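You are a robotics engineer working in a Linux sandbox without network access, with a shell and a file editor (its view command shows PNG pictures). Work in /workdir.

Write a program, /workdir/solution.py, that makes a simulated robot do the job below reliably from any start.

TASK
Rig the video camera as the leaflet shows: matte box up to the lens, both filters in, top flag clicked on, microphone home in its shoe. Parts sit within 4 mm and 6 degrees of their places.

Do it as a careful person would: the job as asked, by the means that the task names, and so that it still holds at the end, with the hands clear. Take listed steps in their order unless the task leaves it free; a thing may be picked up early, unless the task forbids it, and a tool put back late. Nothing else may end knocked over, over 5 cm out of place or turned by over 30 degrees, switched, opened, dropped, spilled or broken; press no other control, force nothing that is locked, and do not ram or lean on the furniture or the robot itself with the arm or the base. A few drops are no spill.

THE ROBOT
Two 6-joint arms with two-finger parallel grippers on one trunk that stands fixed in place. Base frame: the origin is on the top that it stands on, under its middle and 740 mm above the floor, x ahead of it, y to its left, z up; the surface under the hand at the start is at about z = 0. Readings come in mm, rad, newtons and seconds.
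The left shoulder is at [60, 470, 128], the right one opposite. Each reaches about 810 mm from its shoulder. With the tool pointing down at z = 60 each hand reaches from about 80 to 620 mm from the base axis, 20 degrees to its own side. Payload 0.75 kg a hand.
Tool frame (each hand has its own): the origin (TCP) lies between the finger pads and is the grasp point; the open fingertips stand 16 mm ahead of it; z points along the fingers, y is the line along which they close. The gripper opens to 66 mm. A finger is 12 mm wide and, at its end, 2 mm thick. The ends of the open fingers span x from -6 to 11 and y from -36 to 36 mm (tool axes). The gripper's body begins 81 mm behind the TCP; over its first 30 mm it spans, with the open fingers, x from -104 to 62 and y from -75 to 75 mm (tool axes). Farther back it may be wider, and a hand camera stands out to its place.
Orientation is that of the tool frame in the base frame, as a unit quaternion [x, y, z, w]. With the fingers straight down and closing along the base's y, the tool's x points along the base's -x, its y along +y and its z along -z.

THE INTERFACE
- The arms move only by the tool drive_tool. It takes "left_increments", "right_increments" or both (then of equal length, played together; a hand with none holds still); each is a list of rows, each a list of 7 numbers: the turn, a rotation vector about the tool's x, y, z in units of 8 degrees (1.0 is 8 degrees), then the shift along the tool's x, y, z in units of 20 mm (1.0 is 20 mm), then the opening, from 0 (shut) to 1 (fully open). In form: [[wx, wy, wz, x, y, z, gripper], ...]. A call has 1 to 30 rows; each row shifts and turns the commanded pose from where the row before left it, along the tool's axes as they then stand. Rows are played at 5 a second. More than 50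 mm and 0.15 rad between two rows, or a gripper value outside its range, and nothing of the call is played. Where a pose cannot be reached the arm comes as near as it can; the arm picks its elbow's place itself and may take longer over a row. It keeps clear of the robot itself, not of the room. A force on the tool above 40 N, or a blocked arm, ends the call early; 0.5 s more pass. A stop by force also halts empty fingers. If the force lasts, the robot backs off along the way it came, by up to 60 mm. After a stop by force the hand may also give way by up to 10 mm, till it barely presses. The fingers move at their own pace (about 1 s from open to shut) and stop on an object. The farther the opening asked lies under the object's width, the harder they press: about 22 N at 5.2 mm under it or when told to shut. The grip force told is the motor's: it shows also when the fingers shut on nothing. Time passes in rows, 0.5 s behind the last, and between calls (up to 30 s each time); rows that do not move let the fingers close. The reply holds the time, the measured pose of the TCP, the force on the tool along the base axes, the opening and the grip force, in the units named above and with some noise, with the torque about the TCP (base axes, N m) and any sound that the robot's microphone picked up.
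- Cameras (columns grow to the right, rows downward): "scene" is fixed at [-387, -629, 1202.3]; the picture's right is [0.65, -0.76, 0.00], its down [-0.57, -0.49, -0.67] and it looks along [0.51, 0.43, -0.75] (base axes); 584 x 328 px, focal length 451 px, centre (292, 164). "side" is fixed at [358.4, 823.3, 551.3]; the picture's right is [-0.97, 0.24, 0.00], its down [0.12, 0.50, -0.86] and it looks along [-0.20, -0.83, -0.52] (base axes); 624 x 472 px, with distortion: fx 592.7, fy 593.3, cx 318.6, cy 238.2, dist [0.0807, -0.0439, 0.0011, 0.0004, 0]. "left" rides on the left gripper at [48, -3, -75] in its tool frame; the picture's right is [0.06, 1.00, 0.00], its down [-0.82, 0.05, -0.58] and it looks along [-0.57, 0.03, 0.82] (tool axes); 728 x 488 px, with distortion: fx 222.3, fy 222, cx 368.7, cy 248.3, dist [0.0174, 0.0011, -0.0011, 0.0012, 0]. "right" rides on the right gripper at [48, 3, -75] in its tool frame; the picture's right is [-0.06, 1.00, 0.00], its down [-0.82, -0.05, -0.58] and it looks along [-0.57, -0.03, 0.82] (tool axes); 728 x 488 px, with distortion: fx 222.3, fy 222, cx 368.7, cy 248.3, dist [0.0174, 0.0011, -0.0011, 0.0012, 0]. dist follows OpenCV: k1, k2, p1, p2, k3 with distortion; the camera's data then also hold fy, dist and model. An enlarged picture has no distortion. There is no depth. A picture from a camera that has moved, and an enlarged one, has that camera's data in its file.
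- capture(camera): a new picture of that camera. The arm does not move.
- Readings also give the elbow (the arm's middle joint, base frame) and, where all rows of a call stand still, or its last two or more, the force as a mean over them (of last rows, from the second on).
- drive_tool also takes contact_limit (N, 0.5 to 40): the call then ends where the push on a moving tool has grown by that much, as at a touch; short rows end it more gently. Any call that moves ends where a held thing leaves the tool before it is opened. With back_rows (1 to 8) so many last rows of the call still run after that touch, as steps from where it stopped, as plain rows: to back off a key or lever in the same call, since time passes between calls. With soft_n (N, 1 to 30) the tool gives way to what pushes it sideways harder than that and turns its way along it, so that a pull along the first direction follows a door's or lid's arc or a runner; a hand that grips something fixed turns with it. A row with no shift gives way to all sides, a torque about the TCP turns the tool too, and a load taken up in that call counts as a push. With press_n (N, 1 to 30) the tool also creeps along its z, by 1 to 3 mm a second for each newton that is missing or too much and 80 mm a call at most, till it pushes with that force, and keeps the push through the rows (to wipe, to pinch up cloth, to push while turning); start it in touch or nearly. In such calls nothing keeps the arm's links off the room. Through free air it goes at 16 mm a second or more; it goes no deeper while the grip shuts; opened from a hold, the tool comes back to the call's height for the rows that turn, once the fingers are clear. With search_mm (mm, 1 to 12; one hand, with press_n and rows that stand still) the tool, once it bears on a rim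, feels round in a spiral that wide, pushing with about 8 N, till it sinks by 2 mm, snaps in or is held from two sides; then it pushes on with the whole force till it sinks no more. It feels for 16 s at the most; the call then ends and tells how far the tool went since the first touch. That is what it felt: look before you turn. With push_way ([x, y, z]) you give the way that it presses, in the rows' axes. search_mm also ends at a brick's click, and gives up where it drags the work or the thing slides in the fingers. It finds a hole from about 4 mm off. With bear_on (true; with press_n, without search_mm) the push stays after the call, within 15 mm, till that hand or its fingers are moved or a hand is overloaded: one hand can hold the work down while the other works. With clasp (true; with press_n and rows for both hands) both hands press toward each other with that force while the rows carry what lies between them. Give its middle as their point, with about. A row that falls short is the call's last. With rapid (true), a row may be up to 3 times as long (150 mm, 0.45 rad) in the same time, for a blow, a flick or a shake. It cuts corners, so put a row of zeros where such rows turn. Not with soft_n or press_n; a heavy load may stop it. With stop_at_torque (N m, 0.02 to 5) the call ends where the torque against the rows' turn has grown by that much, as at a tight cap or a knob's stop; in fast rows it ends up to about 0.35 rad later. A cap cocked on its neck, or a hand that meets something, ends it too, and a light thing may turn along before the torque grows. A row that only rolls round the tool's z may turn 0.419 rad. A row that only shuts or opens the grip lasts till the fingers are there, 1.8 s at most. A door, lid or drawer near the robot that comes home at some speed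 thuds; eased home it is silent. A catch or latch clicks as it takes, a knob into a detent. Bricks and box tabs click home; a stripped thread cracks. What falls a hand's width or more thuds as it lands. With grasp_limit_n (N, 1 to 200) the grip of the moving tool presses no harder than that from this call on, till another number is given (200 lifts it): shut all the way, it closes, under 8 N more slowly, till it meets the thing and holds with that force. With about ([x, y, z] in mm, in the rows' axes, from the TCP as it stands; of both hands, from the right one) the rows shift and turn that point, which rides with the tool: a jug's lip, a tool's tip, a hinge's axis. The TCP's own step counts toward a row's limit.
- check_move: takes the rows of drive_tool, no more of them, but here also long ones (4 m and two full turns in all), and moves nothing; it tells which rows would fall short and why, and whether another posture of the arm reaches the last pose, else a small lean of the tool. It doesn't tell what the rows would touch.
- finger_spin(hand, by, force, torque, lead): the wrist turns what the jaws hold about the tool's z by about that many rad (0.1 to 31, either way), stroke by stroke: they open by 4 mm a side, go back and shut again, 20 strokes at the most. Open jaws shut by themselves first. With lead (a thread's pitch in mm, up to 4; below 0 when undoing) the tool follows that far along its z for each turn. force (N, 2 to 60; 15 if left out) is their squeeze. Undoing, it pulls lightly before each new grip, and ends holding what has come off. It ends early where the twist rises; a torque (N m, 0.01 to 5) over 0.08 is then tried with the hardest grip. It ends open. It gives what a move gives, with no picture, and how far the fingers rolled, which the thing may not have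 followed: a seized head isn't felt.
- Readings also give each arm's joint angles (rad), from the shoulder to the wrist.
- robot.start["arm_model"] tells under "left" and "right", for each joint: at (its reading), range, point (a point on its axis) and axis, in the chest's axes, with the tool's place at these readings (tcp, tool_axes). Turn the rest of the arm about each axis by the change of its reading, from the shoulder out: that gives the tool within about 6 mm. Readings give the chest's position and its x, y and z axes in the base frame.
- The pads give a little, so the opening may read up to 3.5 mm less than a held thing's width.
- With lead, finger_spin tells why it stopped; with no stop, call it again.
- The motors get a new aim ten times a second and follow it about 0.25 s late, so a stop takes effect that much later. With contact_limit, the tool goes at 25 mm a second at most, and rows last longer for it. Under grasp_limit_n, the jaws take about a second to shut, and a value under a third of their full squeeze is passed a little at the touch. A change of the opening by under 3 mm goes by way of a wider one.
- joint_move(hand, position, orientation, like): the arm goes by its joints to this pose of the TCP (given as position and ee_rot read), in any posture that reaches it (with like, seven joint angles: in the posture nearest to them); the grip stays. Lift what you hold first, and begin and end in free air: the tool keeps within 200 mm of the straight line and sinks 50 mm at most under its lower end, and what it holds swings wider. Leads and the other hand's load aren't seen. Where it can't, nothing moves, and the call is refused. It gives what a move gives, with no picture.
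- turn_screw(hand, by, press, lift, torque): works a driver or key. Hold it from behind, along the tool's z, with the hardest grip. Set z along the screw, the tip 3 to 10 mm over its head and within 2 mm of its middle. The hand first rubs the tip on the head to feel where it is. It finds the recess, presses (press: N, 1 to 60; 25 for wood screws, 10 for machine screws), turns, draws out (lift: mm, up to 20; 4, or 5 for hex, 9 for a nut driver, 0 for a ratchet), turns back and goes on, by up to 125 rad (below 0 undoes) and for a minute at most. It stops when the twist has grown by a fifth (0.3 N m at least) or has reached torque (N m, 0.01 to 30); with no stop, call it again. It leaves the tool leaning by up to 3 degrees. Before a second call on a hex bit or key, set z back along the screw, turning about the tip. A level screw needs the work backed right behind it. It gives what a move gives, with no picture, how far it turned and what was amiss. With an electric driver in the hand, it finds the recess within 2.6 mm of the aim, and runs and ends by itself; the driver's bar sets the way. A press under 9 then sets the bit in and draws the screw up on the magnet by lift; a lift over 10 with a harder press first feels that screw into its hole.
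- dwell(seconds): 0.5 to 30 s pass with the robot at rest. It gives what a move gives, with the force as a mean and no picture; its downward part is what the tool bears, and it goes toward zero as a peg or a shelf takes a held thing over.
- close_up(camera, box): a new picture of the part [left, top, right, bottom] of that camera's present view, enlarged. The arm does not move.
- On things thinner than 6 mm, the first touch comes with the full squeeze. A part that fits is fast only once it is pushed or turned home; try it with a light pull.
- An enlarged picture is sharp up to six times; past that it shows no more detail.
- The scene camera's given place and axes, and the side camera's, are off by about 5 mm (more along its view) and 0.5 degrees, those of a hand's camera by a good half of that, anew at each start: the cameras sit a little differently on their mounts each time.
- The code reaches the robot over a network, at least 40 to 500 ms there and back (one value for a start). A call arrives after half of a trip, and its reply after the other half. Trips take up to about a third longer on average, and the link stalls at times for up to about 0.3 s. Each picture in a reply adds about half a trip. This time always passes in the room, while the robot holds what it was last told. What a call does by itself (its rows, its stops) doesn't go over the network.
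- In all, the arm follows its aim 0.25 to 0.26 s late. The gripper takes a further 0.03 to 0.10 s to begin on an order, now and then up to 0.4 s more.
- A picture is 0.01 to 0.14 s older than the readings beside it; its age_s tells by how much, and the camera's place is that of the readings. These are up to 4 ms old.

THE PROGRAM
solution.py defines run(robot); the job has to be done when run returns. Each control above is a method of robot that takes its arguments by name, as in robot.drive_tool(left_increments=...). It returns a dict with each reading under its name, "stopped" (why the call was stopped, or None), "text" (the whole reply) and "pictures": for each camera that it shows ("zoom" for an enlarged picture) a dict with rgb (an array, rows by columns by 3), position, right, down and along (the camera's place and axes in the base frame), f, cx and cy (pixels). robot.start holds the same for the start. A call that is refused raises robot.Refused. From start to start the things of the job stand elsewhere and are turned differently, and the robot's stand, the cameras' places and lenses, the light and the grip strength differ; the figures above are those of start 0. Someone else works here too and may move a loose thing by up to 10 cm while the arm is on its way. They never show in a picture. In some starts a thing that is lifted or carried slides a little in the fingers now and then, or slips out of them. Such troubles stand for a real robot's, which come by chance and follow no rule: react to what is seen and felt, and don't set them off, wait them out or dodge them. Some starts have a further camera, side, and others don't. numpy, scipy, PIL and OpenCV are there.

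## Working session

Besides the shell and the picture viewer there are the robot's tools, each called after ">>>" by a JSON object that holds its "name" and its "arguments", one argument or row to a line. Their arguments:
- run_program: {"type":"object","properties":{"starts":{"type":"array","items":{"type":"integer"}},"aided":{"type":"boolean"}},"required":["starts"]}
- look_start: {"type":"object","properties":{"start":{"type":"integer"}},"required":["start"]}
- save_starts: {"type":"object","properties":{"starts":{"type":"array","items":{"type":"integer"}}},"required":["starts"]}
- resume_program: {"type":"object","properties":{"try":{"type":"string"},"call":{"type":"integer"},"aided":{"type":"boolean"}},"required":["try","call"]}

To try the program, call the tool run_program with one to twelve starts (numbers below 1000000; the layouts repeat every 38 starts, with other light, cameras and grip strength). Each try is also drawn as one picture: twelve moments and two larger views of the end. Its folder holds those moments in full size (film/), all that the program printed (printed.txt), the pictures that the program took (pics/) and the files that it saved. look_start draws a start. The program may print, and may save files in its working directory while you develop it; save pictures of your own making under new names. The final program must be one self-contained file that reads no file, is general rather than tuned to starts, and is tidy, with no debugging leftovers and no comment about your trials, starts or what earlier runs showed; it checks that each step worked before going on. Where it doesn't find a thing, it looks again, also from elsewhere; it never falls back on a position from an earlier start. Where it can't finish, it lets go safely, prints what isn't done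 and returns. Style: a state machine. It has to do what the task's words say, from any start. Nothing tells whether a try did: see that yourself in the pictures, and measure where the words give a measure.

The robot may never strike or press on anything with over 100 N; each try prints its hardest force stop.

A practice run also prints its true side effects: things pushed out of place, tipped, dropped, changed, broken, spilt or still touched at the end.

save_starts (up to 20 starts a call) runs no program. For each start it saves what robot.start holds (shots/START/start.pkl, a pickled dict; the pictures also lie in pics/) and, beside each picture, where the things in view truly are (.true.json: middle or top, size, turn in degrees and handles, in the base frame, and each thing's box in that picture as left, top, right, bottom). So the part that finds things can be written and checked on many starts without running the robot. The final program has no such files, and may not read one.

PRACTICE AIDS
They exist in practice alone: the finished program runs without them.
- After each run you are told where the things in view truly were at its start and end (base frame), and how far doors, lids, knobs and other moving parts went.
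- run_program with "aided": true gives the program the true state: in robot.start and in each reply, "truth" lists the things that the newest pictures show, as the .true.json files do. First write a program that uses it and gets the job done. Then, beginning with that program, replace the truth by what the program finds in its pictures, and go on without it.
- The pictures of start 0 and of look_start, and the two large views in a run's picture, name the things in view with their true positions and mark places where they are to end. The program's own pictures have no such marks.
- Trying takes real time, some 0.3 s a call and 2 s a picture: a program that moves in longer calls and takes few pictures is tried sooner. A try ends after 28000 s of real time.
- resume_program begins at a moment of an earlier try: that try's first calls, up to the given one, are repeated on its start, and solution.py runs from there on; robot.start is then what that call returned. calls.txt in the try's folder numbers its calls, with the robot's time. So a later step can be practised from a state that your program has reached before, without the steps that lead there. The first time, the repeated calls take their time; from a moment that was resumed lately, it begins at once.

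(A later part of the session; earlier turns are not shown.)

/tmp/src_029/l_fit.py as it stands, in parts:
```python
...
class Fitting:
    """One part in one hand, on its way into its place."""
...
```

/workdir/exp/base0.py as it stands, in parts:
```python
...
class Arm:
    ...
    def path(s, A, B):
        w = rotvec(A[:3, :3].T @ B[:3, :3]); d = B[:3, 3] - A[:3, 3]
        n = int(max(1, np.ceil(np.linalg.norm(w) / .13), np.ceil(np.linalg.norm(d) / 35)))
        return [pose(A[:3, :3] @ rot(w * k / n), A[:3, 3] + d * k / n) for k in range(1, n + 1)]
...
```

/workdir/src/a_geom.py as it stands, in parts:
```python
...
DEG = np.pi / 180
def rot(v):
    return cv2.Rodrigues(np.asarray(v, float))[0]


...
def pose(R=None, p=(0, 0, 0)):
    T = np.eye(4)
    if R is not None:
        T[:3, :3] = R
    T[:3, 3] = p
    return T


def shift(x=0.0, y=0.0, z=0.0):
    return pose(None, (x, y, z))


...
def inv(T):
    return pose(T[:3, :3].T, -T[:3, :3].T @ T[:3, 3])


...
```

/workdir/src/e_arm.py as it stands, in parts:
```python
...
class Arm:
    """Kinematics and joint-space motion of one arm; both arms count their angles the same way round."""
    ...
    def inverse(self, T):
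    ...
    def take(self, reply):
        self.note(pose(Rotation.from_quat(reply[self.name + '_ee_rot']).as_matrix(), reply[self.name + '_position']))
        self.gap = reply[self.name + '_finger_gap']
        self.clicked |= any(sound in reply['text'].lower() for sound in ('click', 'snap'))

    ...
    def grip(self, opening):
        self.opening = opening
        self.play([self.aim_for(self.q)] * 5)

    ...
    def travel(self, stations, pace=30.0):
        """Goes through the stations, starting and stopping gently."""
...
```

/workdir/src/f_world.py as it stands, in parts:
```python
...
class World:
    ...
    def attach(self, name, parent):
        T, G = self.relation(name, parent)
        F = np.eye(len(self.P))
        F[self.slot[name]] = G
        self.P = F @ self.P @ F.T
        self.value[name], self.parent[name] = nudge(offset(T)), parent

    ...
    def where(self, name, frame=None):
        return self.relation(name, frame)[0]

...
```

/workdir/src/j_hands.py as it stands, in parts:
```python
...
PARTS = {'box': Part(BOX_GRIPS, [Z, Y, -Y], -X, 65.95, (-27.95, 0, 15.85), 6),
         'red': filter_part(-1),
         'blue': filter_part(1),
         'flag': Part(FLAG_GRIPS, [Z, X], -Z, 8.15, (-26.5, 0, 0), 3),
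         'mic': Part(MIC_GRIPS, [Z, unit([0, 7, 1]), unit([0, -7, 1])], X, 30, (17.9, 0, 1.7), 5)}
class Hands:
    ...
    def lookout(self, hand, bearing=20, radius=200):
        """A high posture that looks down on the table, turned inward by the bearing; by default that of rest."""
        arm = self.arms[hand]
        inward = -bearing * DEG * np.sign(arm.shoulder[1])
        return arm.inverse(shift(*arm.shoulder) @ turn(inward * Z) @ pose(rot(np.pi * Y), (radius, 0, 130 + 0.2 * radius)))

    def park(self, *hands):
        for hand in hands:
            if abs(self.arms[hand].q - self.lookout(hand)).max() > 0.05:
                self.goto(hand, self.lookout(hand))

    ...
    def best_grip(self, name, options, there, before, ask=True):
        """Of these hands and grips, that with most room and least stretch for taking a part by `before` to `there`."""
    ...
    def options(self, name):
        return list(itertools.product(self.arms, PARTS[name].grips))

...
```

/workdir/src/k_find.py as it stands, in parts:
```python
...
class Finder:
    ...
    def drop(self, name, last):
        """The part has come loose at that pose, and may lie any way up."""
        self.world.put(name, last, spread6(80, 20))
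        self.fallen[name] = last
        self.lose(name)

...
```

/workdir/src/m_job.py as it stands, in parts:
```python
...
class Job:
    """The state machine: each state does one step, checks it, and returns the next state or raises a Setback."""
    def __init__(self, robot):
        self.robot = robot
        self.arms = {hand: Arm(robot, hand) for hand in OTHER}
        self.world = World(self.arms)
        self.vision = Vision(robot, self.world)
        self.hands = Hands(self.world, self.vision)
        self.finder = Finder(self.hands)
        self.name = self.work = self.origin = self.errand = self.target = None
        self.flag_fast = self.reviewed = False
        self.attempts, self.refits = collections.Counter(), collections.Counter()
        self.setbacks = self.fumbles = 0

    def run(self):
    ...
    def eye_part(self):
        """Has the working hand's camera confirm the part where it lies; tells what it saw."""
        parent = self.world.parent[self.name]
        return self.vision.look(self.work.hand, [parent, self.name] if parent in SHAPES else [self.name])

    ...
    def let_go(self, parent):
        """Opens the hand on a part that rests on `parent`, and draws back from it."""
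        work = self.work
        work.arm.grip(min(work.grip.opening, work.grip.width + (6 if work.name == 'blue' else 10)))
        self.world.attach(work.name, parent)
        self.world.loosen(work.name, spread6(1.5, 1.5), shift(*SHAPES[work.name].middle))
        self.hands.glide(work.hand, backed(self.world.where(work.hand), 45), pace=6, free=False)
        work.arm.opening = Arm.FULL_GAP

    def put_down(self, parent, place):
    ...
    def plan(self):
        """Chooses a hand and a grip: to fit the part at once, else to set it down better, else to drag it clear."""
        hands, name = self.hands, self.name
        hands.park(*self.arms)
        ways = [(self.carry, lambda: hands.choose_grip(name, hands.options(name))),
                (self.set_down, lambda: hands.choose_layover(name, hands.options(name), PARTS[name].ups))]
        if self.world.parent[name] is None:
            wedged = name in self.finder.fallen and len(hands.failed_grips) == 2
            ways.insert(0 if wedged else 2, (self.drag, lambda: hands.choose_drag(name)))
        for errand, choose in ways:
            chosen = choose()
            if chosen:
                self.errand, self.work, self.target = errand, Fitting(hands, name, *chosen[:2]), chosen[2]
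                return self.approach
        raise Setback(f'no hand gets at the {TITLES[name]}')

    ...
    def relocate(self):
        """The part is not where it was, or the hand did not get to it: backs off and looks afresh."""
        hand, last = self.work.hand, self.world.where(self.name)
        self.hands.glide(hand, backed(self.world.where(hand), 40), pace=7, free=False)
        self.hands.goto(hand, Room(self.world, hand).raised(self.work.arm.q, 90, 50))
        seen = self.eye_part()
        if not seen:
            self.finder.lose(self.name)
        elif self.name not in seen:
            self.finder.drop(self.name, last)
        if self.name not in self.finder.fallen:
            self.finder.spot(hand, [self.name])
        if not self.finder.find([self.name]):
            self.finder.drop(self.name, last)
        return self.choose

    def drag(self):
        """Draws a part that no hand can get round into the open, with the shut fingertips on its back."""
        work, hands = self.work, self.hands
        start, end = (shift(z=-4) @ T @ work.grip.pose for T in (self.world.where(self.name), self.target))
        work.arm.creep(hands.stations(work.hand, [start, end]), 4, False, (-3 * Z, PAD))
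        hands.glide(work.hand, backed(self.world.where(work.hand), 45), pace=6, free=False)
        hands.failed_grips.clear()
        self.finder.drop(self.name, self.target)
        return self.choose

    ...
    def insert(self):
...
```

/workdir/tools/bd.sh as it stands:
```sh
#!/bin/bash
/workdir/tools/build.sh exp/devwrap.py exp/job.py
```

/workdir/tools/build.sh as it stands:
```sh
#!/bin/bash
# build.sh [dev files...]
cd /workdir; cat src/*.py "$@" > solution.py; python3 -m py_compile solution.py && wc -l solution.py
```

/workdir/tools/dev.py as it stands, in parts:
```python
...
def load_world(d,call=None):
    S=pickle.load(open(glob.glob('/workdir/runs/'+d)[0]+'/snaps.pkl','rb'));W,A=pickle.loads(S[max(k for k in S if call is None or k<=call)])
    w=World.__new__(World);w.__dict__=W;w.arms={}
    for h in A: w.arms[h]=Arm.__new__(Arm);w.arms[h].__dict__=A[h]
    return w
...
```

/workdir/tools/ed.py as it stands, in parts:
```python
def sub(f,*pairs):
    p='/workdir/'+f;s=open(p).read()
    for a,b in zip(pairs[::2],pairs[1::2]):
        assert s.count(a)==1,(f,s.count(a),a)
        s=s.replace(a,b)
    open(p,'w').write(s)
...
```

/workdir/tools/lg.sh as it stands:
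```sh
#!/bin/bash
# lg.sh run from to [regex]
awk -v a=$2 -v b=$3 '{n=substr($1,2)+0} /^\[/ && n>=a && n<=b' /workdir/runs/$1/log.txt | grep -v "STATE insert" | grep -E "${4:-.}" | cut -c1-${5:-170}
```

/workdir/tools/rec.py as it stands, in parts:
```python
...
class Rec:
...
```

>>> {"name": "run_program", "arguments": {
  "starts": [4,7,25,36],
  "aided": true
}}

```text
start 4: the program ran to its end; ended at 518 s after 232 calls; force stops 0; side effects: none; picture: runs/036_start4/film.png
truly, at the start (base frame, mm): matte box middle [186.0, -66.0, 75.0], turned 110.0 degrees; red filter middle [443.0, 264.0, 61.0], turned -92.0 degrees; blue filter middle [445.0, 312.0, 61.0], turned -92.0 degrees; orange microphone middle [135.0, 194.0, 22.0], turned -108.0 degrees; top flag middle [348.0, -214.0, 8.0], turned -174.0 degrees; video camera middle [318.0, 70.0, 88.0], turned -90.0 degrees; filter stand middle [444.0, 288.0, 15.0], turned -92.0 degrees; leaflet middle [552.0, -25.0, 133.0], turned -90.0 degrees
truly, at the end (base frame, mm): matte box middle [318.0, -18.0, 97.0], turned -90.0 degrees; red filter middle [443.0, 264.0, 61.0], turned -92.0 degrees; blue filter middle [445.0, 312.0, 61.0], turned -92.0 degrees; orange microphone middle [135.0, 194.0, 22.0], turned -108.0 degrees; top flag middle [318.0, -61.0, 172.0], turned -90.0 degrees; filter stand middle [444.0, 288.0, 15.0], turned -92.0 degrees; video camera middle [318.0, 70.0, 88.0], turned -90.0 degrees
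  [122] +X27(219,-180,81) 124/117/122 r42 lean77 >fit
  [141] +Z1(308,-227,8) 3/1/-0 r42 lean16 >fit
  [162] +Z0(343,-174,7) 4/0/0 r0 lean0 >drag+Z0(253,-174,7)
  [180] +Z1(262,-172,8) 3/1/0 r42 lean16 >fit
The video camera is rigged.
box b0 0.5>0.4; RELOC; RELOC; flag b0 0.5>0.6

start 7: the program ran to its end; ended at 451 s after 226 calls; force stops 0; side effects: none; picture: runs/036_start7/film.png
truly, at the start (base frame, mm): matte box middle [80.0, -204.0, 75.0], turned 94.0 degrees; red filter middle [485.0, 213.0, 61.0], turned -72.0 degrees; blue filter middle [470.0, 259.0, 61.0], turned -72.0 degrees; orange microphone middle [254.0, 349.0, 22.0], turned 158.0 degrees; top flag middle [270.0, -274.0, 8.0], turned 28.0 degrees; video camera middle [318.0, 70.0, 88.0], turned -90.0 degrees; filter stand middle [478.0, 236.0, 15.0], turned -72.0 degrees
truly, at the end (base frame, mm): matte box middle [318.0, -17.0, 97.0], turned -90.0 degrees; red filter middle [485.0, 213.0, 61.0], turned -72.0 degrees; blue filter middle [470.0, 259.0, 61.0], turned -72.0 degrees; orange microphone middle [254.0, 349.0, 22.0], turned 158.0 degrees; top flag middle [318.0, -61.0, 172.0], turned -90.0 degrees; video camera middle [318.0, 70.0, 88.0], turned -90.0 degrees; filter stand middle [478.0, 236.0, 15.0], turned -72.0 degrees
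plan: no free way for the right arm
  [130] +Z1(358,-262,8) 4/1/-0 r42 lean20 >fit
carry: the right arm was stopped on its way (stopped in row 8 (right hand): the held thing left the tool; the commanded pose is now the measured one)
  [164] +Z0(336,-211,7) 5/0/0 r42 lean20 >fit
The video camera is rigged.
box b0 -0.2>0.4; flag b1 -0.3>0.5

start 25: the program ran to its end; ended at 149 s after 93 calls; force stops 0; side effects: none; picture: runs/036_start25/film.png
truly, at the start (base frame, mm): matte box middle [178.0, -156.0, 75.0], turned -15.0 degrees; red filter middle [501.0, 267.0, 61.0], turned -94.0 degrees; blue filter middle [504.0, 314.0, 61.0], turned -94.0 degrees; orange microphone middle [163.0, 233.0, 22.0], turned 21.0 degrees; top flag middle [325.0, -289.0, 8.0], turned -135.0 degrees; video camera middle [318.0, 70.0, 88.0], turned -90.0 degrees; filter stand middle [503.0, 290.0, 15.0], turned -94.0 degrees; leaflet middle [550.0, -33.0, 133.0], turned -82.0 degrees
truly, at the end (base frame, mm): matte box middle [318.0, -18.0, 97.0], turned -90.0 degrees; red filter middle [501.0, 267.0, 61.0], turned -94.0 degrees; blue filter middle [504.0, 314.0, 61.0], turned -94.0 degrees; orange microphone middle [163.0, 233.0, 22.0], turned 21.0 degrees; top flag middle [325.0, -289.0, 8.0], turned -135.0 degrees; video camera middle [318.0, 70.0, 88.0], turned -90.0 degrees; filter stand middle [503.0, 290.0, 15.0], turned -94.0 degrees
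ine 2374, in run
    try: main(Tap(robot))
         ~~~~^^^^^^^^^^^^
  File "solution.py", line 2317, in run
    Job(robot).run()
    ~~~~~~~~~~~~~~^^
  File "solution.py", line 2024, in run
    state = state()
  File "solution.py", line 2418, in _plan2
    c=s.hands.choose_layover('flag',s.hands.options('flag'),PARTS['flag'].ups);s.errand,s.work,s.target=s.set_down,Fitting(s.hands,'flag',*c[:2]),c[2]
                                                                                                                                           ~^^^^
TypeError: 'NoneType' object is not subscriptable

start 36: the program ran to its end; ended at 186 s after 107 calls; force stops 0; side effects: none; picture: runs/036_start36/film.png
truly, at the start (base frame, mm): matte box middle [301.0, -241.0, 75.0], turned -7.0 degrees; red filter middle [343.0, 301.0, 61.0], turned -128.0 degrees; blue filter middle [372.0, 338.0, 61.0], turned -128.0 degrees; orange microphone middle [164.0, 261.0, 22.0], turned -49.0 degrees; top flag middle [203.0, -375.0, 8.0], turned -58.0 degrees; video camera middle [268.0, 20.0, 88.0], turned -90.0 degrees; filter stand middle [357.0, 319.0, 15.0], turned -128.0 degrees; leaflet middle [532.0, -174.0, 133.0], turned -85.0 degrees
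truly, at the end (base frame, mm): matte box middle [268.0, -67.0, 97.0], turned -90.0 degrees; red filter middle [343.0, 301.0, 61.0], turned -128.0 degrees; blue filter middle [372.0, 338.0, 61.0], turned -128.0 degrees; orange microphone middle [164.0, 261.0, 22.0], turned -49.0 degrees; top flag middle [203.0, -375.0, 8.0], turned -58.0 degrees; filter stand middle [357.0, 319.0, 15.0], turned -128.0 degrees; video camera middle [268.0, 20.0, 88.0], turned -90.0 degrees; leaflet middle [532.0, -174.0, 133.0], turned -85.0 degrees
ine 2374, in run
    try: main(Tap(robot))
         ~~~~^^^^^^^^^^^^
  File "solution.py", line 2317, in run
    Job(robot).run()
    ~~~~~~~~~~~~~~^^
  File "solution.py", line 2024, in run
    state = state()
  File "solution.py", line 2418, in _plan2
    c=s.hands.choose_layover('flag',s.hands.options('flag'),PARTS['flag'].ups);s.errand,s.work,s.target=s.set_down,Fitting(s.hands,'flag',*c[:2]),c[2]
                                                                                                                                           ~^^^^
TypeError: 'NoneType' object is not subscriptable
```

```bash
cd /workdir; PYTHONPATH=tools python3 - <<'E'
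from ed import *
sub('src/m_job.py','and len(hands.failed_grips) == 2','and self.fumbles == 2','''        seen = self.eye_part()
''','''        seen = self.eye_part()
        self.fumbles = self.fumbles + 1 if self.name in seen else 0
''','''        hands.failed_grips.clear()
        self.finder.drop(self.name, self.target)''','''        self.fumbles = 0
        self.finder.drop(self.name, self.target)''','''        work.arm.opening = Arm.FULL_GAP
''','''        work.arm.opening, self.fumbles = Arm.FULL_GAP, 0
''')
sub('src/m_job.py','''        self.fumbles = 0
        self.finder.drop(self.name, self.target)''','''        work.arm.opening, self.fumbles = Arm.FULL_GAP, 0
        self.finder.drop(self.name, self.target)''')
E
cat > exp/flip.py <<'E'
_plan=Job.plan;FLIP=[1]
def _flip(s):
    w=s.work;a=w.arm;FLIP.clear()
    Ts=[pose(rot(100*DEG*Y)@rot(k*Z),(470,-440,150)) for k in (0,2.9)]
    T=min(Ts,key=lambda T:(T@inv(w.grip.pose))[2,2]);s.hands.park(w.hand)
    q=a.inverse(shift(z=100)@Ts[0]);q2=a.inverse(Ts[0])
    for x in (q,q2):
        if abs(x[3])>2: x[3]=0;x[4]*=-1
        x[5]=0 if T is Ts[0] else 2.9
    a.travel([q]);a.q=q;a.travel([q2]);a.q=q2;a.grip(66);a.q=q2;a.travel([q,s.hands.lookout(w.hand)])
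    s.world.attach('flag',None);s.finder.drop('flag',T@inv(w.grip.pose));return s.choose
def _plan2(s):
    if s.name=='flag' and FLIP:
        s.hands.park(*s.arms);T=s.world.where('flag')
        c=s.hands.best_grip('flag',[o for o in s.hands.options('flag') if o[1].fits and o[1].pose[0,2]>.7],T,shift(z=40)@T)
        if c:
            s.errand,s.work,s.target=(lambda:_flip(s)),Fitting(s.hands,'flag',*c[:2]),c[2]
            return s.approach
        return None
    return _plan(s)
_plan2.__name__='plan';Job.plan=_plan2
for _k in ('red','blue','mic'): del PARTS[_k]
E
tools/build.sh exp/devwrap.py exp/job.py exp/flip.py
```

```text
2436 solution.py
```

>>> {"name": "run_program", "arguments": {
  "starts": [7,36],
  "aided": true
}}

```text
start 7: the program ran to its end; ended at 419 s after 206 calls; force stops 0; side effects: none; picture: runs/037_start7/film.png
truly, at the start (base frame, mm): matte box middle [80.0, -204.0, 75.0], turned 94.0 degrees; red filter middle [485.0, 213.0, 61.0], turned -72.0 degrees; blue filter middle [470.0, 259.0, 61.0], turned -72.0 degrees; orange microphone middle [254.0, 349.0, 22.0], turned 158.0 degrees; top flag middle [270.0, -274.0, 8.0], turned 28.0 degrees; video camera middle [318.0, 70.0, 88.0], turned -90.0 degrees; filter stand middle [478.0, 236.0, 15.0], turned -72.0 degrees
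truly, at the end (base frame, mm): matte box middle [318.0, -17.0, 97.0], turned -90.0 degrees; red filter middle [485.0, 213.0, 61.0], turned -72.0 degrees; blue filter middle [470.0, 259.0, 61.0], turned -72.0 degrees; orange microphone middle [254.0, 349.0, 22.0], turned 158.0 degrees; top flag middle [318.0, -61.0, 172.0], turned -90.0 degrees; video camera middle [318.0, 70.0, 88.0], turned -90.0 degrees; filter stand middle [478.0, 236.0, 15.0], turned -72.0 degrees
  [144] +Z1(471,-538,9) 9/1/0 r42 lean19 >fit
The video camera is rigged.
box b0 0.1>0.2; flag b0 0.0>0.5

start 36: the program ran to its end; ended at 396 s after 179 calls; force stops 0; side effects: none; picture: runs/037_start36/film.png
truly, at the start (base frame, mm): matte box middle [301.0, -241.0, 75.0], turned -7.0 degrees; red filter middle [343.0, 301.0, 61.0], turned -128.0 degrees; blue filter middle [372.0, 338.0, 61.0], turned -128.0 degrees; orange microphone middle [164.0, 261.0, 22.0], turned -49.0 degrees; top flag middle [203.0, -375.0, 8.0], turned -58.0 degrees; video camera middle [268.0, 20.0, 88.0], turned -90.0 degrees; filter stand middle [357.0, 319.0, 15.0], turned -128.0 degrees; leaflet middle [532.0, -174.0, 133.0], turned -85.0 degrees
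truly, at the end (base frame, mm): matte box middle [268.0, -68.0, 97.0], turned -90.0 degrees; red filter middle [343.0, 301.0, 61.0], turned -128.0 degrees; blue filter middle [372.0, 338.0, 61.0], turned -128.0 degrees; orange microphone middle [164.0, 261.0, 22.0], turned -49.0 degrees; top flag middle [268.0, -111.0, 172.0], turned -90.0 degrees; filter stand middle [357.0, 319.0, 15.0], turned -128.0 degrees; video camera middle [268.0, 20.0, 88.0], turned -90.0 degrees; leaflet middle [532.0, -174.0, 133.0], turned -85.0 degrees
  [130] +Z1(367,-482,9) 2/1/0 r42 lean1 >fit
The video camera is rigged.
box b0 0.5>0.2; flag b0 0.2>1.3
```

```bash
cd /workdir; tools/lg.sh 037_start36 85 131 'STATE|REPLY|HUNCH' 200; python3 - <<'E'
import sys;sys.path.insert(0,'/workdir/tools')
from rec import *
R=Rec('037_start36');c0=[x[0] for x in R.states if x[1]=='lift' and x[2]=='flag'][0];w=load_world('037_start36',c0)
for c in range(c0,c0+12):
    n,k,r=R.calls[c-1]
    if n=='drive_tool': w.arms['right'].take(r);print(c,r['t'],w.where('flag')[2],r['right_finger_gap'],w.arms['right'].q)
E
```

```text
[88 154s] STATE choose box
[91 163s] STATE approach flag
[98 177s] STATE grasp flag
[100 179s] STATE lift flag right gap 41.60 (1.0 0.1 -0.5 | -0.0 0.5 -0.0)
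[108 208s] STATE choose flag
[111 214s] HUNCH right eye flag [ 499. -444.   23.] 0.56,0.80,1.00,n231:203/100/101 0.54,0.90,1.00,n207!:195/97/67 0.54,0.89,0.85,n165:220/97/-105 0.54,0.37,1.00,n165!:206/99/-58 0.54,0.53,1.00,n141!:
[116 230s] HUNCH left eye flag [306. 550. 215.] 0.62,0.89,1.00,n197!:1106/90/-62 0.57,0.91,1.00,n201!:1113/90/118 0.54,0.87,1.00,n280!:1102/90/119 0.54,0.91,1.00,n172!:1107/90/118 0.52,0.89,1.00,n194!
[119 240s] HUNCH left eye flag [552.  33.  36.] 0.77,0.92,0.87,n233!:530/57/-26 0.70,0.76,1.00,n267!:548/123/-29 0.71,0.81,1.00,n243!:544/123/104 0.74,0.90,0.84,n150!:534/56/-22 0.75,0.88,0.83,n132!:5
[124 263s] HUNCH right eye flag [ 363. -484.    8.] 0.95,1.00,1.00,n264:2/0/0 0.95,1.00,1.00,n264:2/0/0 0.95,1.00,1.00,n263:2/0/0 0.86,1.00,1.00,n242!:14/179/0 0.86,1.00,1.00,n243!:14/179/-0
[127 279s] HUNCH right eye flag [ 367. -483.    8.] 0.91,1.00,1.00,n277:2/1/0 0.91,1.00,1.00,n277:2/1/0 0.70,1.00,1.00,n227:5/171/-1 0.69,0.97,1.00,n229:4/170/-1 0.68,1.00,1.00,n241!:10/164/1
[128 295s] STATE plan flag
[130 297s] STATE approach flag
101 184.0 [-0.01 -0.    1.   38.43] 41.6 [ 1.42  0.03  2.43 -0.62  1.38  2.65]
103 188.9 [ -0.74   0.08   0.67 258.71] 41.6 [ 0.36 -0.49  1.81 -0.01  1.83  0.01]
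104 195.4 [ -0.78   0.11  -0.62 241.6 ] 41.6 [ 0.14 -0.35  2.42 -3.12  0.35 -0.26]
105 197.5 [ -0.78   0.13  -0.61 137.7 ] 41.6 [ 0.15 -0.06  2.58 -3.12  0.8  -0.25]
106 199.6 [ -0.78   0.14  -0.61 137.25] 65.5 [ 0.14 -0.06  2.59  3.14  0.8  -0.24]
107 206.2 [ -0.65   0.15   0.75 238.95] 65.5 [ 0.32 -0.47  1.88  0.    1.57  0.34]
108 207.8 [ -0.74   0.09   0.67 259.36] 65.5 [ 0.35 -0.48  1.81 -0.    1.83 -0.  ]
109 214.1 [ -0.8    0.     0.6  131.02] 65.5 [ 0.1   0.28  1.4  -0.05  1.38  2.63]
```

```bash
cd /workdir; cp -r src /tmp/src_038; tools/bd.sh
```

```text
2414 solution.py
```

>>> {"name": "run_program", "arguments": {
  "starts": [152,153,154,155,156,157,158,159,160,161,162,163]
}}

```text
start 152: the program ran to its end; ended at 662 s after 345 calls; force stops 0; side effects: none; picture: runs/038_start152/film.png
truly, at the start (base frame, mm): matte box middle [185.0, -155.0, 75.0], turned 160.0 degrees; red filter middle [310.0, 344.0, 61.0], turned -118.0 degrees; blue filter middle [333.0, 387.0, 61.0], turned -118.0 degrees; orange microphone middle [342.0, 211.0, 22.0], turned 107.0 degrees; top flag middle [386.0, -307.0, 8.0], turned 42.0 degrees; video camera middle [218.0, 70.0, 88.0], turned -90.0 degrees; filter stand middle [322.0, 366.0, 15.0], turned -118.0 degrees; leaflet middle [498.0, 4.0, 133.0], turned -90.0 degrees
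truly, at the end (base frame, mm): matte box middle [218.0, -17.0, 97.0], turned -90.0 degrees; red filter middle [218.0, 2.0, 136.0], turned -90.0 degrees; blue filter middle [218.0, -11.0, 136.0], turned -90.0 degrees; orange microphone middle [218.0, 133.0, 190.0], turned -90.0 degrees; top flag middle [218.0, -61.0, 172.0], turned -90.0 degrees; filter stand middle [322.0, 365.0, 15.0], turned -118.0 degrees; video camera middle [218.0, 70.0, 88.0], turned -90.0 degrees
The video camera is rigged.
box b0 0.1>0.2; red b0 1.6>1.4; blue b0 0.3>0.4; flag b0 -1.0>-0.2; mic b0 -0.2>0.6

start 153: the program ran to its end; ended at 956 s after 431 calls; force stops 0; side effects: none; picture: runs/038_start153/film.png
truly, at the start (base frame, mm): matte box middle [135.0, -220.0, 75.0], turned 80.0 degrees; red filter middle [469.0, 257.0, 61.0], turned -122.0 degrees; blue filter middle [494.0, 297.0, 61.0], turned -122.0 degrees; orange microphone middle [212.0, 292.0, 22.0], turned 174.0 degrees; top flag middle [312.0, -334.0, 8.0], turned 170.0 degrees; video camera middle [318.0, 70.0, 88.0], turned -90.0 degrees; filter stand middle [481.0, 277.0, 15.0], turned -122.0 degrees
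truly, at the end (base frame, mm): matte box middle [318.0, -18.0, 97.0], turned -89.0 degrees; red filter middle [318.0, 2.0, 136.0], turned -89.0 degrees; blue filter middle [318.0, -11.0, 136.0], turned -89.0 degrees; orange microphone middle [318.0, 133.0, 190.0], turned -90.0 degrees; top flag middle [318.0, -61.0, 172.0], turned -90.0 degrees; video camera middle [318.0, 70.0, 88.0], turned -90.0 degrees; filter stand middle [484.0, 276.0, 15.0], turned -122.0 degrees
carry: the right arm was stopped on its way (stopped in row 25 (right hand): the held thing left the tool; the commanded pose is now the measured one)
  [59] +Z0(282,-133,75) ? r56 lean0 >fit
The video camera is rigged.
box b0 0.3>0.9; red b0 0.2>0.9; blue b3 -0.5>0.3; flag b0 0.1>0.8; mic b0 0.8>1.1

start 154: the program ran to its end; ended at 894 s after 406 calls; force stops 0; side effects: none; picture: runs/038_start154/film.png
truly, at the start (base frame, mm): matte box middle [232.0, -311.0, 75.0], turned 30.0 degrees; red filter middle [272.0, 165.0, 61.0], turned -92.0 degrees; blue filter middle [274.0, 213.0, 61.0], turned -92.0 degrees; orange microphone middle [49.0, 246.0, 22.0], turned 4.0 degrees; top flag middle [286.0, -511.0, 8.0], turned 142.0 degrees; video camera middle [218.0, -80.0, 88.0], turned -90.0 degrees; leaflet middle [481.0, -229.0, 133.0], turned -89.0 degrees; filter stand middle [273.0, 189.0, 15.0], turned -92.0 degrees
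truly, at the end (base frame, mm): matte box middle [218.0, -167.0, 97.0], turned -90.0 degrees; red filter middle [219.0, -148.0, 136.0], turned -90.0 degrees; blue filter middle [219.0, -161.0, 136.0], turned -90.0 degrees; orange microphone middle [218.0, -17.0, 190.0], turned -90.0 degrees; top flag middle [218.0, -211.0, 172.0], turned -90.0 degrees; leaflet middle [481.0, -229.0, 133.0], turned -89.0 degrees; filter stand middle [273.0, 189.0, 15.0], turned -92.0 degrees; video camera middle [218.0, -80.0, 88.0], turned -90.0 degrees
The video camera is rigged.
box b1 0.3>0.1; red b0 2.1>2.1; box b0 0.5>0.3; blue b0 0.3>0.1; flag b0 -0.4>-1.1; mic b3 -1.1>0.4

start 155: the program ran to its end; ended at 675 s after 386 calls; force stops 0; side effects: none; picture: runs/038_start155/film.png
truly, at the start (base frame, mm): matte box middle [43.0, -241.0, 75.0], turned 163.0 degrees; red filter middle [343.0, 112.0, 61.0], turned -110.0 degrees; blue filter middle [359.0, 157.0, 61.0], turned -110.0 degrees; orange microphone middle [226.0, 289.0, 22.0], turned -54.0 degrees; top flag middle [161.0, -286.0, 8.0], turned 8.0 degrees; video camera middle [268.0, -80.0, 88.0], turned -90.0 degrees; filter stand middle [351.0, 134.0, 15.0], turned -110.0 degrees; leaflet middle [492.0, -269.0, 133.0], turned -80.0 degrees
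truly, at the end (base frame, mm): matte box middle [268.0, -169.0, 97.0], turned -91.0 degrees; red filter middle [268.0, -149.0, 136.0], turned -91.0 degrees; blue filter middle [268.0, -162.0, 136.0], turned -91.0 degrees; orange microphone middle [268.0, -16.0, 190.0], turned -90.0 degrees; top flag middle [268.0, -212.0, 172.0], turned -90.0 degrees; leaflet middle [492.0, -269.0, 133.0], turned -80.0 degrees; filter stand middle [350.0, 135.0, 15.0], turned -111.0 degrees; video camera middle [268.0, -80.0, 88.0], turned -90.0 degrees
The video camera is rigged.
box b0 -0.1>0.4; red b0 0.6>2.0; RELOC; blue b0 -0.3>-0.0; flag b0 -0.3>0.0; RELOC; mic b0 0.1>1.6

start 156: the program ran to its end; ended at 688 s after 345 calls; force stops 0; side effects: none; picture: runs/038_start156/film.png
truly, at the start (base frame, mm): matte box middle [186.0, -66.0, 75.0], turned 110.0 degrees; red filter middle [443.0, 264.0, 61.0], turned -92.0 degrees; blue filter middle [445.0, 312.0, 61.0], turned -92.0 degrees; orange microphone middle [135.0, 194.0, 22.0], turned -108.0 degrees; top flag middle [348.0, -214.0, 8.0], turned -174.0 degrees; video camera middle [318.0, 70.0, 88.0], turned -90.0 degrees; filter stand middle [444.0, 288.0, 15.0], turned -92.0 degrees; leaflet middle [552.0, -25.0, 133.0], turned -90.0 degrees
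truly, at the end (base frame, mm): matte box middle [318.0, -18.0, 97.0], turned -90.0 degrees; red filter middle [319.0, 2.0, 136.0], turned -90.0 degrees; blue filter middle [318.0, -11.0, 136.0], turned -91.0 degrees; orange microphone middle [318.0, 133.0, 190.0], turned -90.0 degrees; top flag middle [318.0, -61.0, 172.0], turned -90.0 degrees; filter stand middle [444.0, 288.0, 15.0], turned -92.0 degrees; video camera middle [318.0, 70.0, 88.0], turned -90.0 degrees
The video camera is rigged.
box b0 0.1>0.3; red b0 1.3>1.7; blue b0 -0.7>0.5; flag b0 0.6>0.4; mic b0 0.4>0.5

start 157: the program ran to its end; ended at 584 s after 327 calls; force stops 0; side effects: none; picture: runs/038_start157/film.png
truly, at the start (base frame, mm): matte box middle [179.0, -85.0, 75.0], turned -160.0 degrees; red filter middle [431.0, 345.0, 61.0], turned -63.0 degrees; blue filter middle [410.0, 388.0, 61.0], turned -63.0 degrees; orange microphone middle [137.0, 178.0, 22.0], turned 105.0 degrees; top flag middle [239.0, -266.0, 8.0], turned -174.0 degrees; filter stand middle [421.0, 367.0, 15.0], turned -63.0 degrees; video camera middle [318.0, 70.0, 88.0], turned -90.0 degrees
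truly, at the end (base frame, mm): matte box middle [318.0, -18.0, 97.0], turned -90.0 degrees; red filter middle [318.0, 2.0, 136.0], turned -90.0 degrees; blue filter middle [318.0, -11.0, 136.0], turned -90.0 degrees; orange microphone middle [318.0, 133.0, 190.0], turned -90.0 degrees; top flag middle [318.0, -61.0, 172.0], turned -90.0 degrees; filter stand middle [421.0, 367.0, 15.0], turned -64.0 degrees; video camera middle [318.0, 70.0, 88.0], turned -90.0 degrees
The video camera is rigged.
box b0 1.2>1.0; red b0 1.0>1.7; blue b0 0.1>0.7; flag b0 1.0>0.6; mic b0 0.6>0.5

start 158: the program ran to its end; ended at 790 s after 382 calls; force stops 0; side effects: none; picture: runs/038_start158/film.png
truly, at the start (base frame, mm): matte box middle [170.0, -171.0, 75.0], turned -141.0 degrees; red filter middle [356.0, 344.0, 61.0], turned -121.0 degrees; blue filter middle [381.0, 386.0, 61.0], turned -121.0 degrees; orange microphone middle [177.0, 172.0, 22.0], turned -49.0 degrees; top flag middle [297.0, -382.0, 8.0], turned -170.0 degrees; video camera middle [318.0, 70.0, 88.0], turned -90.0 degrees; filter stand middle [368.0, 365.0, 15.0], turned -121.0 degrees; leaflet middle [555.0, 16.0, 133.0], turned -104.0 degrees
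truly, at the end (base frame, mm): matte box middle [318.0, -17.0, 97.0], turned -90.0 degrees; red filter middle [318.0, 2.0, 136.0], turned -90.0 degrees; blue filter middle [318.0, -11.0, 136.0], turned -90.0 degrees; orange microphone middle [318.0, 134.0, 190.0], turned -90.0 degrees; top flag middle [318.0, -61.0, 172.0], turned -90.0 degrees; filter stand middle [368.0, 365.0, 15.0], turned -121.0 degrees; video camera middle [318.0, 70.0, 88.0], turned -90.0 degrees
lift: stopped in row 19 (left hand): the held thing left the tool; the commanded pose is now the measured one
  [311] -Y8(171,211,11) ? l23 lean9 >fit
The video camera is rigged.
box b0 0.2>0.1; red b0 -0.4>0.4; blue b0 -0.5>0.8; flag b0 1.0>0.6; mic b0 0.5>0.9

start 159: the program ran to its end; ended at 798 s after 412 calls; force stops 0; side effects: none; picture: runs/038_start159/film.png
truly, at the start (base frame, mm): matte box middle [80.0, -204.0, 75.0], turned 94.0 degrees; red filter middle [485.0, 213.0, 61.0], turned -72.0 degrees; blue filter middle [470.0, 259.0, 61.0], turned -72.0 degrees; orange microphone middle [254.0, 349.0, 22.0], turned 158.0 degrees; top flag middle [270.0, -274.0, 8.0], turned 28.0 degrees; video camera middle [318.0, 70.0, 88.0], turned -90.0 degrees; filter stand middle [478.0, 236.0, 15.0], turned -72.0 degrees
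truly, at the end (base frame, mm): matte box middle [318.0, -18.0, 97.0], turned -90.0 degrees; red filter middle [318.0, 2.0, 136.0], turned -90.0 degrees; blue filter middle [317.0, -11.0, 136.0], turned -90.0 degrees; orange microphone middle [318.0, 133.0, 190.0], turned -90.0 degrees; top flag middle [318.0, -61.0, 172.0], turned -90.0 degrees; video camera middle [318.0, 70.0, 88.0], turned -90.0 degrees; filter stand middle [474.0, 237.0, 15.0], turned -72.0 degrees
The video camera is rigged.
box b0 0.1>0.1; red b0 1.2>1.7; blue b0 -1.1>0.4; RELOC; flag b0 0.6>0.8; mic b5 0.8>0.8

start 160: the program ran to its end; ended at 579 s after 341 calls; force stops 0; side effects: none; picture: runs/038_start160/film.png
truly, at the start (base frame, mm): matte box middle [372.0, -221.0, 75.0], turned 141.0 degrees; red filter middle [280.0, 317.0, 61.0], turned -111.0 degrees; blue filter middle [298.0, 362.0, 61.0], turned -111.0 degrees; orange microphone middle [412.0, 223.0, 22.0], turned 95.0 degrees; top flag middle [171.0, -308.0, 8.0], turned 27.0 degrees; video camera middle [318.0, 70.0, 88.0], turned -90.0 degrees; filter stand middle [289.0, 340.0, 15.0], turned -111.0 degrees
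truly, at the end (base frame, mm): matte box middle [318.0, -18.0, 97.0], turned -90.0 degrees; red filter middle [318.0, 2.0, 136.0], turned -90.0 degrees; blue filter middle [318.0, -11.0, 136.0], turned -90.0 degrees; orange microphone middle [318.0, 133.0, 190.0], turned -90.0 degrees; top flag middle [318.0, -61.0, 172.0], turned -90.0 degrees; filter stand middle [289.0, 340.0, 15.0], turned -111.0 degrees; video camera middle [318.0, 70.0, 88.0], turned -90.0 degrees
The video camera is rigged.
box b0 0.7>0.8; red b0 0.1>0.6; blue b0 -0.6>0.7; flag b0 -0.1>0.3; mic b0 0.4>0.7

start 161: the program ran to its end; ended at 633 s after 346 calls; force stops 0; side effects: none; picture: runs/038_start161/film.png
truly, at the start (base frame, mm): matte box middle [358.0, -106.0, 75.0], turned 94.0 degrees; red filter middle [418.0, 301.0, 61.0], turned -84.0 degrees; blue filter middle [413.0, 349.0, 61.0], turned -84.0 degrees; orange microphone middle [197.0, 266.0, 22.0], turned -160.0 degrees; top flag middle [268.0, -393.0, 8.0], turned 42.0 degrees; video camera middle [318.0, 70.0, 88.0], turned -90.0 degrees; filter stand middle [415.0, 325.0, 15.0], turned -84.0 degrees
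truly, at the end (base frame, mm): matte box middle [318.0, -17.0, 97.0], turned -90.0 degrees; red filter middle [318.0, 3.0, 136.0], turned -90.0 degrees; blue filter middle [318.0, -11.0, 136.0], turned -90.0 degrees; orange microphone middle [318.0, 133.0, 190.0], turned -90.0 degrees; top flag middle [318.0, -61.0, 172.0], turned -90.0 degrees; filter stand middle [415.0, 325.0, 15.0], turned -84.0 degrees; video camera middle [318.0, 70.0, 88.0], turned -90.0 degrees
lift: stopped in row 18 (right hand): the held thing left the tool; the commanded pose is now the measured one
  [246] +Z0(272,-395,7) ? r42 lean20 >fit
The video camera is rigged.
box b0 0.5>0.5; red b0 0.2>0.7; blue b0 0.2>0.4; flag b0 -0.1>0.4; mic b0 0.4>0.4

start 162: the program ran to its end; ended at 763 s after 347 calls; force stops 0; side effects: none; picture: runs/038_start162/film.png
truly, at the start (base frame, mm): matte box middle [227.0, -352.0, 75.0], turned 13.0 degrees; red filter middle [397.0, 148.0, 61.0], turned -54.0 degrees; blue filter middle [369.0, 187.0, 61.0], turned -54.0 degrees; orange microphone middle [270.0, 287.0, 22.0], turned -177.0 degrees; top flag middle [19.0, -290.0, 8.0], turned -147.0 degrees; video camera middle [268.0, -80.0, 88.0], turned -90.0 degrees; filter stand middle [383.0, 167.0, 15.0], turned -54.0 degrees; leaflet middle [530.0, -322.0, 133.0], turned -87.0 degrees
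truly, at the end (base frame, mm): matte box middle [268.0, -168.0, 97.0], turned -89.0 degrees; red filter middle [268.0, -149.0, 136.0], turned -89.0 degrees; blue filter middle [268.0, -162.0, 136.0], turned -89.0 degrees; orange microphone middle [268.0, -17.0, 190.0], turned -90.0 degrees; top flag middle [268.0, -212.0, 172.0], turned -90.0 degrees; leaflet middle [530.0, -322.0, 133.0], turned -87.0 degrees; filter stand middle [381.0, 168.0, 15.0], turned -55.0 degrees; video camera middle [268.0, -80.0, 88.0], turned -90.0 degrees
The video camera is rigged.
box b0 0.5>0.4; red b0 1.4>2.1; blue b0 1.1>1.8; flag b0 0.9>1.5; mic b0 1.5>1.4

start 163: the program ran to its end; ended at 588 s after 332 calls; force stops 0; side effects: none; picture: runs/038_start163/film.png
truly, at the start (base frame, mm): matte box middle [233.0, -127.0, 75.0], turned -147.0 degrees; red filter middle [405.0, 234.0, 61.0], turned -66.0 degrees; blue filter middle [386.0, 278.0, 61.0], turned -66.0 degrees; orange microphone middle [111.0, 239.0, 22.0], turned -63.0 degrees; top flag middle [190.0, -335.0, 8.0], turned 120.0 degrees; video camera middle [218.0, 70.0, 88.0], turned -90.0 degrees; filter stand middle [395.0, 256.0, 15.0], turned -66.0 degrees; leaflet middle [495.0, -86.0, 133.0], turned -94.0 degrees
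truly, at the end (base frame, mm): matte box middle [218.0, -17.0, 97.0], turned -90.0 degrees; red filter middle [218.0, 2.0, 136.0], turned -90.0 degrees; blue filter middle [218.0, -11.0, 136.0], turned -90.0 degrees; orange microphone middle [218.0, 133.0, 190.0], turned -90.0 degrees; top flag middle [218.0, -61.0, 172.0], turned -90.0 degrees; filter stand middle [392.0, 257.0, 15.0], turned -66.0 degrees; video camera middle [218.0, 70.0, 88.0], turned -90.0 degrees
The video camera is rigged.
box b0 0.5>0.2; red b0 0.3>0.7; blue b0 0.1>1.1; flag b0 0.5>0.2; mic b0 0.2>0.4
```

```bash
cd /workdir; for s in 155 159; do grep -B7 -A6 "STATE relocate" runs/038_start$s/log.txt | cut -c1-150; echo; done; grep -A40 "STATE observe mic" runs/038_start159/log.txt | grep -E " err|trim" | cut -c1-150; tail -120 runs/038_start159/log.txt | grep " err" | cut -c1-150
```

```text
[168 275s] STATE approach blue
[170 281s]   fit right stand q0.88 n84 s3 (1.7 -2.5 0.9 | -0.6 -0.3 -0.4) 
[170 281s]   fit right blue q0.94 n341 s1 (-0.0 -0.4 0.3 | 0.3 0.1 -0.1) 
[172 284s]   fit right stand q0.99 n107 s1 (0.2 -1.1 0.1 | -0.1 -0.1 -0.2) 
[172 284s]   fit right blue q0.94 n320 s0 (0.1 -0.1 0.2 | 0.1 0.0 0.1) 
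[174 288s]   fit right stand q1.00 n103 s0 (-0.1 -0.8 -0.0 | -0.1 -0.0 -0.1) 
[174 288s]   fit right blue q0.94 n312 s0 (-0.1 -0.1 -0.0 | 0.0 -0.0 0.1) 
[174 288s] STATE relocate blue
[177 294s]   fit right stand q0.99 n48 s1 (0.6 -0.7 0.4 | -0.2 -0.0 -0.2) 
[177 294s]   fit right blue q0.96 n323 s0 (-0.2 0.1 0.0 | -0.1 0.2 -0.1) 
[177 294s] STATE choose blue
[177 294s] STATE plan blue
[179 299s] PLAN [179] +Z0(361,154,61) ? r26 lean40 >fit
[179 299s] STATE approach blue
--
[307 535s]  box (0.0 -0.8 0.3 | -0.8 0.9 -0.4)
[307 535s] STATE choose flag
[307 535s] STATE plan mic
[310 543s] PLAN [310] +Z0(230,288,22) ? l23 lean18 >fit
[310 543s] STATE approach mic
[312 546s]   fit left mic q0.02 n217 s1 (-0.8 -1.3 -0.5 | -0.2 0.1 0.2) 
[312 546s]   fit left mic q0.17 n202 s5 (-4.5 -9.7 -3.6 | 1.1 2.9 -4.4) WIDE
[312 546s] STATE relocate mic
[315 552s]   fit left mic q0.05 n216 s15 (2.5 -10.1 0.7 | -1.3 -0.3 0.0) 
[315 552s]   fit left mic q0.17 n152 s9 (-12.2 -11.1 -3.0 | 1.0 -1.9 -4.0) WIDE
[317 552s] STATE choose mic
[317 552s] STATE plan mic
[319 557s] PLAN [319] +Z0(171,314,22) ? l23 lean16 >fit
[319 557s] STATE approach mic

[224 420s] STATE choose blue
[224 420s] STATE plan flag
[227 428s] PLAN [227] +Z0(275,-272,8) ? r42 lean20 >fit
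[227 428s] STATE approach flag
[229 431s]   fit right flag q0.86 n269 s3 (0.6 -1.1 -0.6 | -0.4 -0.7 0.1) 
[231 435s]   fit right flag q0.01 n212 s0 (-0.3 -0.1 0.0 | -0.0 0.0 0.0) 
[231 435s]   fit right flag q0.03 n199 s9 (-10.6 6.7 -6.2 | 7.1 4.2 -5.5) WIDE
[231 435s] STATE relocate flag
[234 441s]   fit right flag q0.00 n347 s0 (-0.4 0.5 -0.1 | 0.1 0.1 -0.0) 
[234 441s]   fit right flag q0.20 n254 s26 (-23.3 -15.6 -1.6 | -9.0 4.1 -1.0) WIDE
[236 441s] STATE choose flag
[236 441s] STATE plan flag
[238 446s] PLAN [238] +Z0(294,-357,8) ? r42 lean20 >fit
[238 446s] STATE approach flag

[305 569s]  err d-16.8 (-46.8 0.5 17.2 | 0.1 0.0 -0.0) grip (0.9 -0.3 -0.8 | -0.7 -0.2 0.1) b0 lag0.0
[308 574s]  err d-4.0 (-34.0 0.0 -0.1 | -0.2 0.2 0.1) grip (0.9 -0.3 -0.8 | -0.7 -0.2 0.0) b0 lag0.0
[308 574s]  trim (-0.5 0.0 -0.1 | -0.2 0.2 0.1) 0 (-0.5 0.0 -0.1 | -0.2 0.2 0.1)
[312 584s]  err d1.4 (-28.6 -1.5 1.6 | -0.1 0.0 0.0) grip (0.8 -0.3 -0.8 | -0.6 -0.1 -0.0) b0 lag1.4
[316 593s]  err d2.2 (-27.8 -1.2 0.3 | -0.1 0.0 -0.1) grip (0.9 -0.3 -0.8 | -0.6 -0.2 0.0) b0 lag0.4
[319 596s]  err d-1.0 (-31.0 -1.6 0.6 | -0.1 0.1 -0.2) grip (0.8 -0.3 -0.8 | -0.6 -0.2 -0.0) b1 lag0.4
[323 606s]  err d1.6 (-28.4 -1.4 2.3 | 0.1 -0.0 -0.4) grip (0.9 -0.3 -0.8 | -0.5 -0.1 -0.0) b1 lag0.4
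[327 616s]  err d2.2 (-27.8 -1.3 0.2 | -0.1 0.1 -0.3) grip (0.9 -0.3 -0.8 | -0.6 -0.1 -0.0) b1 lag1.1
[334 629s]  err d1.9 (-28.1 -1.4 0.5 | 0.1 0.0 -0.3) grip (0.8 -0.3 -0.7 | -0.6 -0.2 -0.1) b2 lag0.8
[339 640s]  err d4.3 (-25.7 -0.5 0.6 | 0.0 -0.1 -0.2) grip (0.8 -0.4 -0.9 | -0.6 -0.2 0.1) b2 lag0.8
[344 651s]  err d5.3 (-24.7 -0.4 0.6 | 0.1 -0.2 -0.2) grip (0.9 -0.4 -1.0 | -0.5 -0.2 0.1) b2 lag2.2
[347 654s]  err d0.8 (-29.2 -0.7 0.2 | 0.2 0.1 -0.4) grip (0.9 -0.3 -0.9 | -0.4 -0.1 0.0) b3 lag2.2
[352 666s]  err d2.7 (-27.3 -1.1 1.4 | -0.3 -0.1 -0.7) grip (0.8 -0.3 -0.9 | -0.1 -0.1 0.0) b3 lag1.8
[357 677s]  err d3.6 (-26.4 -0.8 0.7 | 0.1 0.2 -0.4) grip (0.8 -0.4 -0.9 | -0.2 -0.1 0.1) b3 lag1.7
[360 680s]  err d-1.0 (-31.0 -1.7 0.3 | 0.1 0.4 -0.5) grip (0.8 -0.3 -0.9 | -0.0 -0.1 0.1) b4 lag1.7
[365 692s]  err d1.1 (-28.9 -1.8 0.5 | -0.2 -0.1 -0.2) grip (0.8 -0.2 -0.8 | -0.1 0.1 -0.0) b4 lag1.6
[370 704s]  err d2.3 (-27.7 -1.4 1.3 | 0.2 -0.1 -0.1) grip (0.8 -0.2 -0.9 | 0.0 0.0 0.0) b4 lag1.7
[375 716s]  err d2.9 (-27.1 -1.1 0.3 | 0.3 -0.3 0.2) grip (0.8 -0.3 -0.9 | -0.1 0.0 0.1) b4 lag3.0
[378 719s]  err d-3.3 (-33.3 -0.5 0.2 | 0.1 0.0 -0.5) grip (0.8 -0.2 -0.9 | 0.2 -0.0 0.1) b5 lag3.0
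[383 731s]  err d3.7 (-26.3 -0.9 0.2 | 0.1 -0.5 -0.3) grip (0.8 -0.3 -0.9 | 0.0 -0.0 0.1) b5 lag1.1
[388 743s]  err d7.4 (-22.6 -0.5 0.4 | 0.0 -0.5 -0.5) grip (0.8 -0.3 -1.0 | -0.1 -0.1 0.1) b5 lag2.6
[391 747s]  err d15.3 (-14.7 0.4 -0.0 | -0.0 0.2 0.3) grip (0.7 -0.3 -0.9 | -0.2 -0.1 0.1) b5 lag2.9
[394 751s]  err d27.4 (-2.6 0.1 -0.1 | 0.0 0.0 0.2) grip (0.8 -0.4 -0.9 | -0.2 -0.1 0.1) b5 lag4.2
[398 757s]  err d30.4 (0.4 0.1 -0.2 | 0.2 -0.2 -0.3) grip (0.7 -0.4 -0.9 | -0.6 -0.2 0.1) b5 lag2.6
[402 763s]  err d30.2 (0.2 1.1 -0.2 | 2.2 -0.1 -0.3) grip  b5 lag2.6
```

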